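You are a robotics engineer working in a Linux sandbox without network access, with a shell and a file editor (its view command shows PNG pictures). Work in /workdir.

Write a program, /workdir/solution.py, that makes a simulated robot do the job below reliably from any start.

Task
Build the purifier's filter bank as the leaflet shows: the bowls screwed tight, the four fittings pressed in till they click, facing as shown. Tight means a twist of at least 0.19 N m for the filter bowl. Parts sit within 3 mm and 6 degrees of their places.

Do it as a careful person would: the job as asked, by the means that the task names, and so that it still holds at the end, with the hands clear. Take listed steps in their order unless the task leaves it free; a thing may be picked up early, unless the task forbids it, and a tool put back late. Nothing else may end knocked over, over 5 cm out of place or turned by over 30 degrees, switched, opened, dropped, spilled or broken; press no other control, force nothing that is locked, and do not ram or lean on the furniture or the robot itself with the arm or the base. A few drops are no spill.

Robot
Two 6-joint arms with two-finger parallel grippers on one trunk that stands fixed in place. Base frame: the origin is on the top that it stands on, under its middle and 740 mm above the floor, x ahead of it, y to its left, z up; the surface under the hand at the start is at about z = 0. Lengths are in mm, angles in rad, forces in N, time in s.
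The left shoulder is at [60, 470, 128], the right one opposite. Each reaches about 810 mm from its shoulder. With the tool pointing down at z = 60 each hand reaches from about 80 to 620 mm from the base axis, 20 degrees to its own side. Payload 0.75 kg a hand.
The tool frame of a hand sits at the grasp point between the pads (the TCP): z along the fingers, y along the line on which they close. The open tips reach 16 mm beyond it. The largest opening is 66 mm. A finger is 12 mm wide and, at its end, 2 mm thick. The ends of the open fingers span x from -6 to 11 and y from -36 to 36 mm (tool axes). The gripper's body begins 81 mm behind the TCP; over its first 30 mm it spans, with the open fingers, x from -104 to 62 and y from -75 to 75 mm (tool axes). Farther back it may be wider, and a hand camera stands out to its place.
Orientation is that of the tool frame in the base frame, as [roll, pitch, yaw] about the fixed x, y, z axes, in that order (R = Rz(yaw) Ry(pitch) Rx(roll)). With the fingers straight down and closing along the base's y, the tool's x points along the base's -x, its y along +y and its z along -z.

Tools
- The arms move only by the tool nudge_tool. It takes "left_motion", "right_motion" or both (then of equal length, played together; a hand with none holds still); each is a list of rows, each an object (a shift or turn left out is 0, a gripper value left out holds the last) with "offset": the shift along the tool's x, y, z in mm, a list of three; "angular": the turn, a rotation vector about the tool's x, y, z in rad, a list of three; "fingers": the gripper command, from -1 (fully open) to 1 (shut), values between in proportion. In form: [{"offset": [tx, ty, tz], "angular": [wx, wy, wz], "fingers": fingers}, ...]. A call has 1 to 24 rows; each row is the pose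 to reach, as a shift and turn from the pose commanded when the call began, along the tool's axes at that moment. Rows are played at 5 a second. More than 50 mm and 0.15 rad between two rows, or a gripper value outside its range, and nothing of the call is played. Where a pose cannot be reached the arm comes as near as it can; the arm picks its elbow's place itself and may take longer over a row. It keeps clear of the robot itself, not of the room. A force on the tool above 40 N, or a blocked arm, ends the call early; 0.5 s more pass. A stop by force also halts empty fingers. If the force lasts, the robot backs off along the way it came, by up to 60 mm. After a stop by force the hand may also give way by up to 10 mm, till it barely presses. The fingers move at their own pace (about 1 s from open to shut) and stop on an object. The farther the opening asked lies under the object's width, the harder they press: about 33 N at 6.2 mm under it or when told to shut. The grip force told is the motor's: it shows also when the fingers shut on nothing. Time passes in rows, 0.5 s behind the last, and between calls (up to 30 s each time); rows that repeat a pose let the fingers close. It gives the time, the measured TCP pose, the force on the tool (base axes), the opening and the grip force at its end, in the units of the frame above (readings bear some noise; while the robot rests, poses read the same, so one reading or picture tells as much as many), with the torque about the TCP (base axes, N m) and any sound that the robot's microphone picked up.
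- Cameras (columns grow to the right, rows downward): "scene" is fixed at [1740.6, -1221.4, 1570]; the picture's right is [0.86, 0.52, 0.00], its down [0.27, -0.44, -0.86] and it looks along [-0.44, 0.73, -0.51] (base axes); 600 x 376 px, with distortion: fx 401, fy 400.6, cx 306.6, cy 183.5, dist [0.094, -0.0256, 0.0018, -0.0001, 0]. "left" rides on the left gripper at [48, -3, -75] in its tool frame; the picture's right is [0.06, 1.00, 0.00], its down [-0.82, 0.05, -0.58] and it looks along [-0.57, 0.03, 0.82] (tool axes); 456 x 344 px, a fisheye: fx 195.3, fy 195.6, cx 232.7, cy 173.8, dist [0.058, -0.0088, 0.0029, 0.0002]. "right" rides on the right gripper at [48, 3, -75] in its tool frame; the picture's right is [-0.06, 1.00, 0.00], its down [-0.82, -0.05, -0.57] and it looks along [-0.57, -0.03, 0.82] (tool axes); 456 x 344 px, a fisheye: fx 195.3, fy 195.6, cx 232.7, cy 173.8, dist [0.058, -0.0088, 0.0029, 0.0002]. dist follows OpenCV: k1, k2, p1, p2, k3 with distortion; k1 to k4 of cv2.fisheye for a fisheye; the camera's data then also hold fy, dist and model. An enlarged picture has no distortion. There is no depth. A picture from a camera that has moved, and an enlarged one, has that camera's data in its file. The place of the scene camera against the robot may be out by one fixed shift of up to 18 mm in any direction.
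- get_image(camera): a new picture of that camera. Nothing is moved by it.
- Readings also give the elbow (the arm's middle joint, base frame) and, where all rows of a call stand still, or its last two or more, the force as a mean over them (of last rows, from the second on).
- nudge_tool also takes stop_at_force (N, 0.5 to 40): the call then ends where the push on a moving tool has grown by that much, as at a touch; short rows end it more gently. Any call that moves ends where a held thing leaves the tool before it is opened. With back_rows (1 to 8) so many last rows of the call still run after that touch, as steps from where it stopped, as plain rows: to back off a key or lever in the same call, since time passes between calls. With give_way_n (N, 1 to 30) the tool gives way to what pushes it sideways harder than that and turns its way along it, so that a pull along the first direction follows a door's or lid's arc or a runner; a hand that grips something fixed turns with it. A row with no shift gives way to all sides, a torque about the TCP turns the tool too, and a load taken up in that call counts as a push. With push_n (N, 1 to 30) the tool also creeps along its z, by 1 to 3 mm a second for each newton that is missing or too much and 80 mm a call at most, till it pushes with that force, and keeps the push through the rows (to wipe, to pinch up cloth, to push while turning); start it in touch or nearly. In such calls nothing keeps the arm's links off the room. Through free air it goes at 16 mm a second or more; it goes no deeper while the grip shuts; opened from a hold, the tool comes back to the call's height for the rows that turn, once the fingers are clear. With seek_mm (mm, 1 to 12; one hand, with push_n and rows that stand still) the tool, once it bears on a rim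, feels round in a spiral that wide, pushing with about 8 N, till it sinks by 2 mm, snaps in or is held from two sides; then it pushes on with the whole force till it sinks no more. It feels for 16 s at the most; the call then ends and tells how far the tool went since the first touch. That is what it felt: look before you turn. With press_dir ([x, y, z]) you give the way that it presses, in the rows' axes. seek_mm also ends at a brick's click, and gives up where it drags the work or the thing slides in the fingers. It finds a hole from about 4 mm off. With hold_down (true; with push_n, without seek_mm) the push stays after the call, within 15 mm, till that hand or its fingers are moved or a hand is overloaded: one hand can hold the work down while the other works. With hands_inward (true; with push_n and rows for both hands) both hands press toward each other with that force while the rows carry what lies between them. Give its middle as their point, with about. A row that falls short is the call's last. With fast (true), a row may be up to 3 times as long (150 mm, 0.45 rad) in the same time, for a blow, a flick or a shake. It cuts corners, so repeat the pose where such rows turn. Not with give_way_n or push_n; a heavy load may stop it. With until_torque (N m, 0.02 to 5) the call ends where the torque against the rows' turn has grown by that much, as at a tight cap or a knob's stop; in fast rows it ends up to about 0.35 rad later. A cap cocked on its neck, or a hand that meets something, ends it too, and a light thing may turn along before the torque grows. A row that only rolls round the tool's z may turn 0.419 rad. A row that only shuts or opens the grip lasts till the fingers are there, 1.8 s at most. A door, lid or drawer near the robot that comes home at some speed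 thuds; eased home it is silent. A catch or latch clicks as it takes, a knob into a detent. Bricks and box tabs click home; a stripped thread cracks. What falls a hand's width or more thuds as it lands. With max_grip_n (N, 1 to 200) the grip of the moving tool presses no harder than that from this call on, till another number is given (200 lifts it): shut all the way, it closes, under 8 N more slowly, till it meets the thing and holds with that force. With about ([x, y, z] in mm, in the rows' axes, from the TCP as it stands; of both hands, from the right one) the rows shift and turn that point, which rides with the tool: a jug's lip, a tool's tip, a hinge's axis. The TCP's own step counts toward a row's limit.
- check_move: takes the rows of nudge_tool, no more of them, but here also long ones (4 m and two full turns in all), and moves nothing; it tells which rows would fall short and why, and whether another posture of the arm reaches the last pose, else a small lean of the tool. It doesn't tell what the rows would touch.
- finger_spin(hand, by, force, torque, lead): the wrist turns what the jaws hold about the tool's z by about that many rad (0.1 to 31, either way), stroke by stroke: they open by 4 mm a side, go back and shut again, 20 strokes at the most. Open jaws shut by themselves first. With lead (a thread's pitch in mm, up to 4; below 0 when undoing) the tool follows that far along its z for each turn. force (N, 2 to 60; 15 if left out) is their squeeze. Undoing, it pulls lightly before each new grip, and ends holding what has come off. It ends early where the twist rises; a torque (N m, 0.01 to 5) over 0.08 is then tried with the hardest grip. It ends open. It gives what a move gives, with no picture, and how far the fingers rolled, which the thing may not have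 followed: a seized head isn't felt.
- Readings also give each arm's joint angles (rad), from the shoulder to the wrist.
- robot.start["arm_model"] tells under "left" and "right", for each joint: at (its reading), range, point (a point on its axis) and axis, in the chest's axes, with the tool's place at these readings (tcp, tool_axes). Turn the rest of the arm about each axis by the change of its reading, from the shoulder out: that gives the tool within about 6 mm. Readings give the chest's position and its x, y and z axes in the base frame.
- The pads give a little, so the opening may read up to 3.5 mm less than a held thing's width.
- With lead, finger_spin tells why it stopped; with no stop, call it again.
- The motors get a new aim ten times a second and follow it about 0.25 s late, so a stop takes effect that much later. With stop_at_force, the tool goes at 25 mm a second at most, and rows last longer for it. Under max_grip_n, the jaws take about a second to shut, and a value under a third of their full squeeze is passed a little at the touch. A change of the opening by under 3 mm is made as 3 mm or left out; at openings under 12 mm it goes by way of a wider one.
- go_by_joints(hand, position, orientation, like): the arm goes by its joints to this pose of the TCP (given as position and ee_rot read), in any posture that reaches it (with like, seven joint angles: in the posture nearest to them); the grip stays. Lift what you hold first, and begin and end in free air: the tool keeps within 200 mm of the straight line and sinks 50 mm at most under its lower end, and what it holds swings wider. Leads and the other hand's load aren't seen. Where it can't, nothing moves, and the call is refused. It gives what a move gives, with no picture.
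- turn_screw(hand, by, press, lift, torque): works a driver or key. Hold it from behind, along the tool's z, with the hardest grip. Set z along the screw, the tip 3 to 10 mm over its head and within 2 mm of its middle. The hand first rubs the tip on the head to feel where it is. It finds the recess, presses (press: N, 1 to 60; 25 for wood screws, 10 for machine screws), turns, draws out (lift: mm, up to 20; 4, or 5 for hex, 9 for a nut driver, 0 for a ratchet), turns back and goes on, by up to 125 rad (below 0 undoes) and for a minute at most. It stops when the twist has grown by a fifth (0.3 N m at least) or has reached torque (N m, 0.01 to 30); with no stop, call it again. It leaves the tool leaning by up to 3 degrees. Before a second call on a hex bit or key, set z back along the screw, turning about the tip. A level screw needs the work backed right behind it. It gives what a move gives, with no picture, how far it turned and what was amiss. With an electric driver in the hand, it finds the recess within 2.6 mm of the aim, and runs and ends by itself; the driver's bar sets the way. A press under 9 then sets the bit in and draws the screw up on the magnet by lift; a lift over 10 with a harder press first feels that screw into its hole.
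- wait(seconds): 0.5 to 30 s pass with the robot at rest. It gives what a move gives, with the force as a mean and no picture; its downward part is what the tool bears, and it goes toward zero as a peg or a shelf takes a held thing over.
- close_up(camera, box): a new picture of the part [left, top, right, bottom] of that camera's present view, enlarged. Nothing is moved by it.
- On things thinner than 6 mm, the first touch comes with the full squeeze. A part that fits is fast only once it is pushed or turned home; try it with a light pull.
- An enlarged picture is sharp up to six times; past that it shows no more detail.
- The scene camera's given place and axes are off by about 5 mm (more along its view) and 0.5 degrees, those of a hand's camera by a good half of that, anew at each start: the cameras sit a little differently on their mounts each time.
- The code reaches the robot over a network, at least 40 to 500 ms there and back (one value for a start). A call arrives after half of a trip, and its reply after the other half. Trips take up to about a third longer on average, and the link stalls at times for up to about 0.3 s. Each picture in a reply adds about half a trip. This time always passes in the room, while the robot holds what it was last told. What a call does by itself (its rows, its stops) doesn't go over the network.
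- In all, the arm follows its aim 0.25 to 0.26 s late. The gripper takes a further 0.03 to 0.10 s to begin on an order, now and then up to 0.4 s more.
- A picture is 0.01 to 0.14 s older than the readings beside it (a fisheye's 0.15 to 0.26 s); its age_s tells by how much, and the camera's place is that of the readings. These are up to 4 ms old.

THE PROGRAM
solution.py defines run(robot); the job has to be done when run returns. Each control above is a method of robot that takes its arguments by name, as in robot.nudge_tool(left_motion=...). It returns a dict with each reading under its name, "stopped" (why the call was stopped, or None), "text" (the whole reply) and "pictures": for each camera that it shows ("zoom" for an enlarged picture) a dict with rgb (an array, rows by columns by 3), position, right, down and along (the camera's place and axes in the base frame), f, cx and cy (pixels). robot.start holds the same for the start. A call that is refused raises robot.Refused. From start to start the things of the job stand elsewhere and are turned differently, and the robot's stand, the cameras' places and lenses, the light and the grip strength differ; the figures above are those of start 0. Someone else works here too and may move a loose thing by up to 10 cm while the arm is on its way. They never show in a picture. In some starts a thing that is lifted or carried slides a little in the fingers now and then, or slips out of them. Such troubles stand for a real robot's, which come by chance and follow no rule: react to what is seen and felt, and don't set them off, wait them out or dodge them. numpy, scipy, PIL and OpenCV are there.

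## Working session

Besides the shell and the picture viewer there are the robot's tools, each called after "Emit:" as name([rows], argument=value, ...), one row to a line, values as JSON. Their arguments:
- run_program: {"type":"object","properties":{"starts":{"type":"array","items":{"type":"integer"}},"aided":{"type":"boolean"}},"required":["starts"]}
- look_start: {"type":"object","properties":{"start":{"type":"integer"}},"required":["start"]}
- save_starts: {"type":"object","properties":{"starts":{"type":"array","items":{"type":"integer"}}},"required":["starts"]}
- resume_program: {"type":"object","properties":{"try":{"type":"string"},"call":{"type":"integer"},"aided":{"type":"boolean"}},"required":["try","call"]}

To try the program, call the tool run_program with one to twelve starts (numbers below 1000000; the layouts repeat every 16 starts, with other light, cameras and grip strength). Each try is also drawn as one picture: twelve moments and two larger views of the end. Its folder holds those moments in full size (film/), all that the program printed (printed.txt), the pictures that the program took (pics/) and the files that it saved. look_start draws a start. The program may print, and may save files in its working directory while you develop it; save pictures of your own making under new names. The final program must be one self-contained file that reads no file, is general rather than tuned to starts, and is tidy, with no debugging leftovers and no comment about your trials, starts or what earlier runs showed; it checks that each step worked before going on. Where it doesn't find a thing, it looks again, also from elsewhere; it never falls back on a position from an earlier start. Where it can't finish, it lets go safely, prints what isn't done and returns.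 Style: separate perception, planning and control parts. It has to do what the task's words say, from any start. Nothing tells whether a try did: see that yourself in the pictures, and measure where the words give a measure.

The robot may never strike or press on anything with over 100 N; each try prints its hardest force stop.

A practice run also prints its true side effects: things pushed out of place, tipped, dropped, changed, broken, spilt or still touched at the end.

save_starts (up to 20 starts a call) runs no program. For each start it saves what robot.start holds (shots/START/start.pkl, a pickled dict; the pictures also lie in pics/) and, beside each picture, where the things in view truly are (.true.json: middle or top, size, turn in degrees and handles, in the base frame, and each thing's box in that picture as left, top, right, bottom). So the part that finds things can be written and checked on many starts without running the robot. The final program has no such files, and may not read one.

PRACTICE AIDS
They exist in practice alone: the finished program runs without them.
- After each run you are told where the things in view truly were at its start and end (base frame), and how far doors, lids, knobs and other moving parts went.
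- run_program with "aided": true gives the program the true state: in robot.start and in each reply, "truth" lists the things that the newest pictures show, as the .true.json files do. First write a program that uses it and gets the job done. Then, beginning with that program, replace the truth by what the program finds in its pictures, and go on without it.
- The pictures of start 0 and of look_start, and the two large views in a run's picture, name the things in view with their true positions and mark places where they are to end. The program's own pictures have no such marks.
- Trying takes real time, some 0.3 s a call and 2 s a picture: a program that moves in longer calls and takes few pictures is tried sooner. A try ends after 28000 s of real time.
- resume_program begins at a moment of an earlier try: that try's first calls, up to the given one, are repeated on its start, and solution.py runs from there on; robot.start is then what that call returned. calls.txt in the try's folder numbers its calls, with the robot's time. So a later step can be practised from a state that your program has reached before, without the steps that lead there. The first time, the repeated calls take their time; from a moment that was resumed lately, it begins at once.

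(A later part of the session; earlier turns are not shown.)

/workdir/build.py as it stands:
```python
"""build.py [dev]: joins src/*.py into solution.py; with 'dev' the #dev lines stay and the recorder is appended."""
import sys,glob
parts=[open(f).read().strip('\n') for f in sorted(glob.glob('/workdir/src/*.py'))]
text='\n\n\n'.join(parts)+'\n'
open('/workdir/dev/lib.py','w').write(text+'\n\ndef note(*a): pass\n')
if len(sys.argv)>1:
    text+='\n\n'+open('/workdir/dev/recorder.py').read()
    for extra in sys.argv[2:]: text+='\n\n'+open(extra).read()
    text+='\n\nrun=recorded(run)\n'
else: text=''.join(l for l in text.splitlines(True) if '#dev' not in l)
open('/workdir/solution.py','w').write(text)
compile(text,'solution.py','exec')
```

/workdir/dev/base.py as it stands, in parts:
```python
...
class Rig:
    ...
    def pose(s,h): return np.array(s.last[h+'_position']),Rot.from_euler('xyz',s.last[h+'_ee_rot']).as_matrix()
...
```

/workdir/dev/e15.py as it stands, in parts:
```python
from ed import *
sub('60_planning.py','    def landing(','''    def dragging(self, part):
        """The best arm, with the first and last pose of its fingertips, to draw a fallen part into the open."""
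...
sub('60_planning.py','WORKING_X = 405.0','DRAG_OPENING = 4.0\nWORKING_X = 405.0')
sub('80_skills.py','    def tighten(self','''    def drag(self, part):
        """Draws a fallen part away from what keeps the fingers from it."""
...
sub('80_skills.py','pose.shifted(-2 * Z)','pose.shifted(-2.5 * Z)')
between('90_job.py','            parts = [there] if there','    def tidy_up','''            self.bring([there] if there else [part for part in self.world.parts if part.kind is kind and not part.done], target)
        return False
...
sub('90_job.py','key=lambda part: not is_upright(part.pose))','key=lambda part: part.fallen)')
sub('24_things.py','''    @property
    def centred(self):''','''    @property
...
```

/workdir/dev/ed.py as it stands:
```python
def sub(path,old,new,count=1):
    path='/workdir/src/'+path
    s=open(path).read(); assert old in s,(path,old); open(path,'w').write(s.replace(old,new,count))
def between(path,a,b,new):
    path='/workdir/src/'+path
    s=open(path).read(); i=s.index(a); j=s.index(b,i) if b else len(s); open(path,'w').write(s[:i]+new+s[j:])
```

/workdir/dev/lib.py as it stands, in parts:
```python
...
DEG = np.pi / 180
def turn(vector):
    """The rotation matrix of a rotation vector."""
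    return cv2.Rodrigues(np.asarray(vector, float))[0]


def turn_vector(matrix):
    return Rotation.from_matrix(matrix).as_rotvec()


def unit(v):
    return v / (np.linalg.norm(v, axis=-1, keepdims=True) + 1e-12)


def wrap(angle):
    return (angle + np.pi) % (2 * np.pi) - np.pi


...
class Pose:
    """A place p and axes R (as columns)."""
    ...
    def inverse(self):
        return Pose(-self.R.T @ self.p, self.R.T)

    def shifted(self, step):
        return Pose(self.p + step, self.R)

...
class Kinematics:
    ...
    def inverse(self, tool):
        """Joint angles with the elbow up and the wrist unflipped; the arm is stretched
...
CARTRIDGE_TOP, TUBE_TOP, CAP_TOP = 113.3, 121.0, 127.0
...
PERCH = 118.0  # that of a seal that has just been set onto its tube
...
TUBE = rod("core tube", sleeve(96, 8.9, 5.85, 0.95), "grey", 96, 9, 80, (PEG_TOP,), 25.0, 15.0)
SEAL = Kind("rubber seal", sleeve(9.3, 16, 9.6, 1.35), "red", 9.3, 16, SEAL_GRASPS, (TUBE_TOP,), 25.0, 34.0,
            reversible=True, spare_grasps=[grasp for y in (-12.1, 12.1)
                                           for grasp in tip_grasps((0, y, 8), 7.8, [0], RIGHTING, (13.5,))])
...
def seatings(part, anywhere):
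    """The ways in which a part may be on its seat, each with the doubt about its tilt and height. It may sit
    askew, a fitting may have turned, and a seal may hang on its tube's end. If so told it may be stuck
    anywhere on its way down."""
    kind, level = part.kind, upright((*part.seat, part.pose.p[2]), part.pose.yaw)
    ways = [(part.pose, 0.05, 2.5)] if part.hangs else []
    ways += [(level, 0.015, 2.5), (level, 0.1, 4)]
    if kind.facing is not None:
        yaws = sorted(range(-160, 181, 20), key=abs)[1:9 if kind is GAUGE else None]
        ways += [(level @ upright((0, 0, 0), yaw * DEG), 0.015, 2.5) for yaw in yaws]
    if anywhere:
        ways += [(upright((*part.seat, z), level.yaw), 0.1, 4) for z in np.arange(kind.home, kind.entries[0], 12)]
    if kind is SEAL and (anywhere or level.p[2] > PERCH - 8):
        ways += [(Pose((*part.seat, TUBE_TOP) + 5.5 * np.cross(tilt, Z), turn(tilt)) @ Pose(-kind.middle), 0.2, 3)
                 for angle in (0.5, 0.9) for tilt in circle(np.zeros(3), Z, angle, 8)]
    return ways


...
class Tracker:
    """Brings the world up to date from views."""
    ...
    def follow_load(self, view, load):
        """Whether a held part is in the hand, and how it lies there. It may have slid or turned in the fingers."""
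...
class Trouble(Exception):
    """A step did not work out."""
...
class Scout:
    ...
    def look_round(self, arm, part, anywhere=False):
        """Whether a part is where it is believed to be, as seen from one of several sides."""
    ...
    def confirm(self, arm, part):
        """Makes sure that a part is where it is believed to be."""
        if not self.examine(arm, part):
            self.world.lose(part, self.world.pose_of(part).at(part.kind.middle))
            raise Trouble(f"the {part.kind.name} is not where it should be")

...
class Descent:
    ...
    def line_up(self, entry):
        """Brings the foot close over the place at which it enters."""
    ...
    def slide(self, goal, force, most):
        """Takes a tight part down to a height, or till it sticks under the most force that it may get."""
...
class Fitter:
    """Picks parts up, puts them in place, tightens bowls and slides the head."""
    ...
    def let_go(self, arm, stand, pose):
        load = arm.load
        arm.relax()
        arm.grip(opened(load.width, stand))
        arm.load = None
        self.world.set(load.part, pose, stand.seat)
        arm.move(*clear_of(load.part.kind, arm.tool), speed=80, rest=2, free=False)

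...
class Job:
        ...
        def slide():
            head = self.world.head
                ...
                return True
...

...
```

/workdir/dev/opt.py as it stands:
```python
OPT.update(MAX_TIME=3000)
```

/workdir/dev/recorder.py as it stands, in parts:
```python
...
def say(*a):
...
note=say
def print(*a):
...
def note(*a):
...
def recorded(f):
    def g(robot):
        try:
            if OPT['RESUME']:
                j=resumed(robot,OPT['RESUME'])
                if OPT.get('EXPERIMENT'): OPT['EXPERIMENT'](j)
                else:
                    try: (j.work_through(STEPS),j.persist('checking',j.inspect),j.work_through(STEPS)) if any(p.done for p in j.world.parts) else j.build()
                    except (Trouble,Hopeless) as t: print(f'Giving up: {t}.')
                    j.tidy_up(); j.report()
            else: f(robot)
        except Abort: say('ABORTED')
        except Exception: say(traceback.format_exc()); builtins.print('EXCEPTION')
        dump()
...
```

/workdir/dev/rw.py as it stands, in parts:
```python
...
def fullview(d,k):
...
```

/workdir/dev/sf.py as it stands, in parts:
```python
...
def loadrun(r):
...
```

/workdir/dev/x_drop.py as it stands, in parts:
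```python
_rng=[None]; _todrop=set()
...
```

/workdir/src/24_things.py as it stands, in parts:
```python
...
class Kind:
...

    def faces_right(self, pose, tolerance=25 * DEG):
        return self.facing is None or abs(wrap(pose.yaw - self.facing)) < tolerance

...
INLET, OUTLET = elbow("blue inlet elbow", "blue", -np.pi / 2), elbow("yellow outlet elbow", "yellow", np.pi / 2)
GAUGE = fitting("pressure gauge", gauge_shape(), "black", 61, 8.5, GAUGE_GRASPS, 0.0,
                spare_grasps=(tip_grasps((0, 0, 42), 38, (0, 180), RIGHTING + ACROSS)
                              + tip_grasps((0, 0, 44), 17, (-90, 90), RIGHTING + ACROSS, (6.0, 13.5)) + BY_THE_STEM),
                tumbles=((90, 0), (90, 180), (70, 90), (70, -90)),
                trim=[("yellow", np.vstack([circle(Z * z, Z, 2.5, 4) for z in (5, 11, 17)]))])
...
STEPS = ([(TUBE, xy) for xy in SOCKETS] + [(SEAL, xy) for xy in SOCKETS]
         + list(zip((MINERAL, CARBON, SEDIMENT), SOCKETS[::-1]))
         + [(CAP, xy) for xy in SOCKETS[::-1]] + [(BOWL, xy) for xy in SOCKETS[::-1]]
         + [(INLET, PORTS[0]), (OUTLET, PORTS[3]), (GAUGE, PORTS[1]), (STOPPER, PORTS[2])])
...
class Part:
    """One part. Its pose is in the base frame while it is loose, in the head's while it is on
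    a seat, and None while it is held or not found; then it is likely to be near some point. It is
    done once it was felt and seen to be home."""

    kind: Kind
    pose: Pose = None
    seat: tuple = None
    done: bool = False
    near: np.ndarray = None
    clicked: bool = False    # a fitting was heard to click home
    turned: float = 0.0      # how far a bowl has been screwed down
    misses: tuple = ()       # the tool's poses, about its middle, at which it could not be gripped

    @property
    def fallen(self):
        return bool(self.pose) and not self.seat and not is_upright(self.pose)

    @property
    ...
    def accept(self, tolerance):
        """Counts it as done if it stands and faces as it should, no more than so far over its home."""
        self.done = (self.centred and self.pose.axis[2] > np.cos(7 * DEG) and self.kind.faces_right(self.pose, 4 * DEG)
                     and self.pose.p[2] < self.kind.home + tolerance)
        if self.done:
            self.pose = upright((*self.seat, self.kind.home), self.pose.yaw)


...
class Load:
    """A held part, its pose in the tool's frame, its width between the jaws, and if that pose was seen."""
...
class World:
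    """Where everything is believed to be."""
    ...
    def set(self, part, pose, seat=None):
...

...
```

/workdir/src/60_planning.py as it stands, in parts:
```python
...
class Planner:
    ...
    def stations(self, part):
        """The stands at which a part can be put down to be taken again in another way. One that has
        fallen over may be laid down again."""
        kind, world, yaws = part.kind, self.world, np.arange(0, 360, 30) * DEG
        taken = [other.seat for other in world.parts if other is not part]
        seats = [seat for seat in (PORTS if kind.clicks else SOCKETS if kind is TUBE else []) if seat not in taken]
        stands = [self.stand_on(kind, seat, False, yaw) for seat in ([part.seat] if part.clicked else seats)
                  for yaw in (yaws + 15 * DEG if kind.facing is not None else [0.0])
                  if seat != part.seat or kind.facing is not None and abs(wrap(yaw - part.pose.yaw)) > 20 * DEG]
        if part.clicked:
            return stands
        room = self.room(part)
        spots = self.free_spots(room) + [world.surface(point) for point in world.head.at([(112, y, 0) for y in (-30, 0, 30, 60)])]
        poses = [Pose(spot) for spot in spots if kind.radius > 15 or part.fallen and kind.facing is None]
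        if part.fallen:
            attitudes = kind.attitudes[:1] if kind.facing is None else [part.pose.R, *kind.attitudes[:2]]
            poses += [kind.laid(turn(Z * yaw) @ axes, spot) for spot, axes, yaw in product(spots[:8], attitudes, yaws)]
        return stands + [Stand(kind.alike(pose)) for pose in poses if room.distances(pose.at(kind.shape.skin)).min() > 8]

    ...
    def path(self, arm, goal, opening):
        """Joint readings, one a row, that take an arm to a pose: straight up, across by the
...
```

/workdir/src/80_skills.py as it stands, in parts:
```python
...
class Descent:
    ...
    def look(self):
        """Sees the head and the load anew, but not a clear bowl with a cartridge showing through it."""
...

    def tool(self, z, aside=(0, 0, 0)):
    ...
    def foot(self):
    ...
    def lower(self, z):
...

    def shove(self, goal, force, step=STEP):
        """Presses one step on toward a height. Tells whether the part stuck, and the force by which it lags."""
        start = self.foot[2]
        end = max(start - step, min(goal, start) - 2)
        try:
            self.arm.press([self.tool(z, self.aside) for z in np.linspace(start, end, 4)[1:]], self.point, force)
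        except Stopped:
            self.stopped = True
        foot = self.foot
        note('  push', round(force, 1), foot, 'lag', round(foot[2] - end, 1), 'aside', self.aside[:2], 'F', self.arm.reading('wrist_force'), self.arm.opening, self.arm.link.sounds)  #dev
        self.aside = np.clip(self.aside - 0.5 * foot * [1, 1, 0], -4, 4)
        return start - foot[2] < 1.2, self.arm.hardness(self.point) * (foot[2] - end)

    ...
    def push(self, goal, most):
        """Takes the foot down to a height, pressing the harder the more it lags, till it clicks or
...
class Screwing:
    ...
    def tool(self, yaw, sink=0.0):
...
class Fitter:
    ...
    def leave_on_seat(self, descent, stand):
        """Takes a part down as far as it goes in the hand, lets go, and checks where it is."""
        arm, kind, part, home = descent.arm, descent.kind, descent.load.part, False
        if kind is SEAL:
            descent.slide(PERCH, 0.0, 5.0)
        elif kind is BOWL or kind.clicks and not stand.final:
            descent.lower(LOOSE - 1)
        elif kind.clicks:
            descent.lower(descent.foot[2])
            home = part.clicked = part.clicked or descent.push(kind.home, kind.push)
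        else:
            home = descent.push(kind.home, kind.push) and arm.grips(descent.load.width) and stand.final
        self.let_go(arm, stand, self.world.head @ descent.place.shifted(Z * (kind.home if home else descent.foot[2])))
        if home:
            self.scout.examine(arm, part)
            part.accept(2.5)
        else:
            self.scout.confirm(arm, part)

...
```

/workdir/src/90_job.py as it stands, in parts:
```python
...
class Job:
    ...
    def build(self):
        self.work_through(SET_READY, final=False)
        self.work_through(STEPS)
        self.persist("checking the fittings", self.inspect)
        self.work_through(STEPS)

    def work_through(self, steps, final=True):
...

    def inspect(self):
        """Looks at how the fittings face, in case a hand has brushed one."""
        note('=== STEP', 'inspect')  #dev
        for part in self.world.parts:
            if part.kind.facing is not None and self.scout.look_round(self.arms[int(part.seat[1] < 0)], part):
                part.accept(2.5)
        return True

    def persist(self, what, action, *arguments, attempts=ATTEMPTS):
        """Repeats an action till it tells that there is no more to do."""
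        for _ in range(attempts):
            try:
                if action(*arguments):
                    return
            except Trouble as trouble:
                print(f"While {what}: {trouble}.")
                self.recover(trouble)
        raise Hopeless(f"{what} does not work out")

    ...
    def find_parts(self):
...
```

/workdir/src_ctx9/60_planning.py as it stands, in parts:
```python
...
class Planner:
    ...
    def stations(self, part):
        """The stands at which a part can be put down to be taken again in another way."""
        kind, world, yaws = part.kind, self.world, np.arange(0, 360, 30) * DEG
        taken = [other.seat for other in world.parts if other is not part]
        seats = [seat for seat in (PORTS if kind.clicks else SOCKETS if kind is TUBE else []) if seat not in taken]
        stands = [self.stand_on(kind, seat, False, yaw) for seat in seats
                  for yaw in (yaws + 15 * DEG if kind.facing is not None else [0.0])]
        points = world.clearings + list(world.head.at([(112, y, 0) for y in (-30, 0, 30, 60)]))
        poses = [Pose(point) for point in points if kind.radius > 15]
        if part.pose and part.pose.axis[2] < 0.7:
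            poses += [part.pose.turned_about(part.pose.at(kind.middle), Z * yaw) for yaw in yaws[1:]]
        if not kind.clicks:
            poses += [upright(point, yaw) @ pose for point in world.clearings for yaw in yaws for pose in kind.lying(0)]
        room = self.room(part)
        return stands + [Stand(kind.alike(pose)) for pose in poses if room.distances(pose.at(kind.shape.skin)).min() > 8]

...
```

```bash
cd /workdir && export OMP_NUM_THREADS=1 && cat > /tmp/e.py <<'EOF'
import sys; sys.path.insert(0,'/workdir/dev')
from ed import *
sub('80_skills.py','''    def shove(self, goal''','''    def face(self):
        """Turns a fitting in its port till it is seen to face as it should, since the click locks it."""
        for _ in range(4):
            self.lower(self.foot[2])
            self.look()
            note('  face', round(wrap((self.arm.tool @ self.load.hold).yaw - self.frame.yaw) / DEG, 1))  #dev
            if abs(wrap((self.arm.tool @ self.load.hold).yaw - self.frame.yaw)) < 2 * DEG:
                return
        raise Trouble(f"the {self.kind.name} does not turn in its port")

    def shove(self, goal''')
sub('80_skills.py','''            descent.lower(descent.foot[2])
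            home = part.clicked = part.clicked or descent.push(kind.home, kind.push)
''','''            if kind.facing is not None:
                descent.face()
            home = part.clicked = descent.push(kind.home, kind.push)
''')
sub('60_planning.py','''for seat in ([part.seat] if part.clicked else seats)
''','''for seat in seats
''')
sub('60_planning.py','''        if part.clicked:
            return stands
''','')
sub('24_things.py','self.kind.faces_right(self.pose, 4 * DEG)','self.kind.faces_right(self.pose)')
sub('24_things.py','''    def faces_right(self, pose, tolerance=25 * DEG):
        return self.facing is None or abs(wrap(pose.yaw - self.facing)) < tolerance''','''    def faces_right(self, pose):
        return self.facing is None or abs(wrap(pose.yaw - self.facing)) < 5.5 * DEG''')
sub('24_things.py','# a fitting was heard to click home','# a fitting was heard to click home, which locks it')
sub('90_job.py','''        self.work_through(STEPS)
        self.persist("checking the fittings", self.inspect)
        self.work_through(STEPS)
''','''        self.work_through(STEPS)
''')
between('90_job.py','    def inspect(self):','    def persist(','')
sub('90_job.py','''            return True
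        self.find_parts()
''','''            return True
        if there and there.clicked:
            self.scout.look_round(self.arms[int(seat[1] < 0)], there)
            there.accept(2.5)
            return True
        self.find_parts()
''')
EOF
python3 /tmp/e.py; grep -n "faces_right\|clicked" src/*.py | cut -c1-150; sed -i "s/(j.work_through(STEPS),j.persist('checking',j.inspect),j.work_through(STEPS))/j.work_through(STEPS)/" dev/recorder.py; python3 build.py dev dev/opt.py; cat dev/x_drop.py dev/dr.py; cd dev; cat > t65.py <<'EOF'
from rw import *
import collections
for run in sys.argv[1:]:
    d=loadrun(run); out=[]; seen=set()
    for i,f in enumerate(d['fits']):
        k=f['view']
        if f['name'] in (INLET.name,OUTLET.name,GAUGE.name) and not f['others'] and k not in seen:
            seen.add(k); kind={x.name:x for x in (INLET,OUTLET,GAUGE)}[f['name']]; v=fullview(d,k)
            load=Load(Part(kind),v.tool.inverse()@Pose(*f['prior']),16,np.sum(np.square(f['spread']))**.5<1.5); h=load.hold
            ok=Tracker(World()).follow_load(v,load); y=turn_vector((h.inverse()@load.hold).R)[2]/DEG
            out.append(f"{f['name'][0]}{y:.0f}/{f['share']:.1f}".replace('0.','.')+('' if ok else '!')+(f'<<{k}' if abs(y)>2.5 else ''))
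    print(run[-2:],' '.join(out))
EOF
python3 t65.py 029_start8{0,1,2,3,5,6} > /tmp/a.txt & python3 t65.py 029_start{87,89,91,94,95}; wait; cat /tmp/a.txt
```

```text
src/24_things.py:116:    def faces_right(self, pose):
src/24_things.py:230:    clicked: bool = False    # a fitting was heard to click home, which locks it
src/24_things.py:250:        self.done = (self.centred and self.pose.axis[2] > np.cos(7 * DEG) and self.kind.faces_right(self.pose)
src/80_skills.py:284:            home = part.clicked = descent.push(kind.home, kind.push)
src/90_job.py:87:        if there and there.clicked:
_rng=[None]; _todrop=set()
_deliver=Fitter.deliver
def _deliver2(self,arm,target):
    part=arm.load.part
    if part in _todrop:
        _todrop.discard(part); r=_rng[0]
        toward=unit((self.world.head.p-arm.tool.p)*[1,1,0])
        step=Z*r.uniform(15,60)+toward*r.uniform(5,35)+np.r_[r.uniform(-10,10,2),0]
        tool=arm.tool.shifted(step); tool=tool.turned_about(tool.p,tool.R[:,1]*r.uniform(-.2,.2))
        arm.move(tool,speed=100); arm.grip(min(arm.opening+20,66)); arm.grip(0)
        say('DROPPED',part.kind.name,step)
        raise Stopped('test drop')
    return _deliver(self,arm,target)
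Fitter.deliver=_deliver2
_advance=Job.advance
def _advance2(self,kind,seat,final):
    there=self.world.part_on(seat,kind)
    if kind is BOWL and there and there.pose.p[2]<THREAD_START+3: return True
    return _advance(self,kind,seat,final)
Job.advance=_advance2
def _build(self):
    _rng[0]=r=np.random.default_rng(int(abs(self.home.p[1])*1000)); w=self.world
    i=int(r.integers(3)); s=SOCKETS[i]
    fit=[(INLET,PORTS[0]),(GAUGE,PORTS[1]),(OUTLET,PORTS[3]),(STOPPER,PORTS[2])]; fit=[fit[j] for j in sorted(r.permutation(4)[:3])]
    for kind,seat in fit+[(TUBE,s),((SEDIMENT,CARBON,MINERAL)[i],s),(CAP,s),(BOWL,s)]:
        parts=[p for p in w.parts if p.kind is kind]; pick=parts[int(r.integers(len(parts)))]
        for p in parts: p.done=p is not pick
        _todrop.add(pick)
        try: self.work_through([(kind,seat)]); say('RESULT ok',kind.name)
        except (Trouble,Hopeless) as t:
            say('RESULT FAILED',kind.name,t)
            for a in self.arms:
                if a.load:
                    with suppress(Trouble): self.fitter.lay_down(a)
            if not pick.pose: w.parts.remove(pick)
            if kind is TUBE: break
    raise Abort()
Job.build=_build
OPT.update(MAX_TIME=1500)
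"""dr.py RUN: per drop: where it truly landed, what was found, troubles"""
import sys,re,glob,pickle,collections,numpy as np
TN={'blue inlet elbow':'inlet elbow','yellow outlet elbow':'outlet elbow','red stopper':'flush stopper'}
for r in sorted(glob.glob(f'/workdir/runs/{sys.argv[1]}_*')):
    d=pickle.load(open(r+'/log.pkl','rb')); L=open(r+'/out.txt').read().split('\n'); cur=None
    for l in L:
        m=re.match(r'\[(\d+) (\d+)s\] (.*)',l)
        if not m: continue
        c,t=int(m[1]),m[3]
        if t.startswith('DROPPED'):
            name=re.match(r'DROPPED (.*?) \[',t)[1]; cur=dict(name=name,c=c,tr=collections.Counter(),moves=0,found=[])
        elif cur and t.startswith('PRINT While'): cur['tr'][re.sub(r'the '+cur['name'],'it',t.split(': ',1)[1])[:34]]+=1
        elif cur and t.startswith('MOVE'): cur['moves']+=1
        elif cur and t.startswith('found') and '[(' in t: cur['found'].append(re.sub(r'[() ]|\.(?=[,\]])','',t[t.index('[('):]))
        elif cur and t.startswith('RESULT'):
            n=TN.get(cur['name'],cur['name']); pre=[tuple(x['centre']) for e in d['log'][:cur['c']-4] for x in e[2].get('truth') or [] if x['name']==n]
            new=[x for e in d['log'][cur['c']+1:c] for x in e[2].get('truth') or [] if x['name']==n and not any(np.linalg.norm(np.subtract(x['centre'],p))<8 for p in set(pre))]
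            del cur['tr']['test drop.']
            print(r[-2:],f"c{cur['c']}",cur['name'][:13],t.split()[1],'true',(np.int32(new[0]['centre']).tolist(),new[0]['tilt']) if new else None,'found',cur['found'][:1],len(cur['found']),'moves',cur['moves'],dict(cur['tr'])); cur=None
87 b0/.8 b1/.8 b0/.8 b1/.7 b0/.8 b-0/.8 p0/.8 p0/.8 p0/.8 b1/.7 y1/.8 y-0/.8 y-0/.8 p0/.8
89 b-1/.8 b-0/.8 b-0/.8 b-0/.9 b0/.9 b0/.8 p-0/.7 p0/.8 p-0/.7 b2/.8 y1/.8 y0/.8 y0/.8 p0/.9
91 b0/.7 b0/.7 b0/.7 p-1/.7 p-0/.6 p-0/.7 b3/.7<<263 y-1/.8 y0/.8 y0/.8 p-0/.8
94 b0/.8 b-0/.8 b-0/.8 p0/.8 p0/.8 p-0/.7 b1/.7 y1/.8 y0/.8 y0/.8 p0/.8
95 b-1/.7 b-0/.8 b-0/.8 p0/.7 p0/.7 p-0/.8 b-2/.8 y1/.7 y0/.7 y-0/.8 p-0/.9
80 b0/.7 b-0/.8 b-0/.8 p1/.7 p-0/.7 p-0/.7
81 b-1/.8 b-0/.8 b-0/.8 p-0/.7 p0/.8 p0/.8 b-4/.7<<288 y-1/.8 y-0/.8 y-0/.8 p-0/.9
82 b0/.8 b-1/.8 b-0/.9 p-0/.7 p-0/.8 p0/.8 b3/.8<<262 y2/.8 y0/.8 y-0/.7 p-0/.8
83 b0/.8 b0/.8 b-0/.8 b1/.8 b-0/.8 b0/.8 p0/.8 p-0/.8 p0/.8 b-2/.7 y-0/.8 y-0/.8 y-0/.8 p0/.6
85 b-0/.7 b-0/.8 b0/.8 b1/.8 b0/.8 b0/.8 p0/.7 p0/.7 p-0/.8 b-1/.8 y-1/.7 y-8/.6<<291 y-7/.6<<293 y-0/.7 y0/.7 y0/.7 y0/.7 y0/.7 y0/.7 y0/.8 y-0/.7 y0/.7 y0/.7 y-0/.7 y0/.7 y0/.7 y0/.7 y0/.7
86 b0/.8 b-0/.8 b-0/.8 b0/.7 b0/.8 b-0/.8 p-0/.7 p-0/.8 p-0/.8 b1/.8 y-0/.7 y-0/.7 y-0/.7 p-0/.8
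```

```bash
cd /workdir && for r in 024 025 026 027 029; do echo "$r: $(ls -d runs/${r}_* | wc -l) starts, $(cat runs/${r}_*/out.txt | grep -c ' MOVE ') moves"; grep -H "STOPPED.*\(left the\|leaves\|slip\|out of\)" runs/${r}_*/out.txt | sed 's/runs.//; s/.out.txt//; s/STOPPED nudge_tool//' | cut -c1-150; done
```

```text
024: 12 starts, 193 moves
024_start16:[1167 1520s]  stopped in row 13 (right hand): the held thing left the tool; the commanded pose is now the measured one
024_start30:[1161 1515s]  stopped in row 13 (right hand): the held thing left the tool; the commanded pose is now the measured one
025: 12 starts, 90 moves
025_start43:[462 673s]  stopped in row 5 (left hand): the held thing left the tool; the commanded pose is now the measured one
025_start46:[87 161s]  stopped in row 5 (left hand): the held thing left the tool; the commanded pose is now the measured one
026: 0 starts, 0 moves
027: 12 starts, 246 moves
027_start45:[239 395s]  stopped in row 5 (left hand): the held thing left the tool; the commanded pose is now the measured one
027_start46:[205 305s]  stopped in row 4 (left hand): the held thing left the tool; the commanded pose is now the measured one
027_start63:[629 927s]  stopped in row 5 (right hand): the held thing left the tool; the commanded pose is now the measured one
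027_start65:[796 1246s]  stopped in row 5 (right hand): the held thing left the tool; the commanded pose is now the measured one
029: 12 starts, 258 movesls: cannot access 'runs/026_*': No such file or directory
cat: 'runs/026_*/out.txt': No such file or directory
grep: runs/026_*/out.txt: No such file or directory
```

```bash
cd /workdir && export OMP_NUM_THREADS=1 && python3 - <<'EOF'
s=open('dev/x_drop.py').read()
s=s.replace("r.permutation(4)[:3]","r.permutation(4)[:2]").replace("[(TUBE,s),(","[(TUBE,s),(SEAL,s),(")
s=s.replace("        _todrop.add(pick)\n","        (_tohang if kind is SEAL and r.random()<.6 else _todrop).add(pick)\n")
s=s.replace("OPT.update(MAX_TIME=1500)","""OPT.update(MAX_TIME=1350)
_tohang=set(); _leave=Fitter.leave_on_seat
def _leave2(self,descent,stand):
    part=descent.load.part
    if part in _tohang:
        _tohang.discard(part); r=_rng[0]; a=r.uniform(-.7,.7)
        away=unit((descent.point-descent.arm.tool.p)*[1,1,0]@np.outer(*[descent.arm.tool.R[:,1]]*2)*[1,1,0])
        descent.frame=descent.frame.shifted(-turn(Z*a)@away*r.uniform(1.8,3)); descent.line_up(TUBE_TOP)
        descent.slide(PERCH-1,2.0,7.0); say('DROPPED',part.kind.name,'[hang]')
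        self.let_go(descent.arm,stand,self.world.head@descent.place.shifted(Z*descent.foot[2])); self.scout.confirm(descent.arm,part); return
    return _leave(self,descent,stand)
Fitter.leave_on_seat=_leave2""")
s=s.replace("if kind is TUBE: break","if kind in (TUBE,SEAL): break")
open('dev/x_drop.py','w').write(s)
EOF
python3 build.py dev dev/opt.py; timeout 200 python3 dev/fake.py 13 2>&1 | tail -4 | cut -c1-150; python3 build.py dev dev/opt.py dev/x_drop.py
```

```text
('pressure gauge', -41.0) MOVE 7.5 right [481. -14.  31.] -> (46.1, -41.0) hd/lean [106, -35] w 38
('red stopper', 41.0) MOVE 7.9 left [606. 246.   6.] -> (46.1, 41.0) hd/lean [-90, 55] w 18
The filter bank is built.
13 sim 1305 calls 662 pics 229 cpu 44
```

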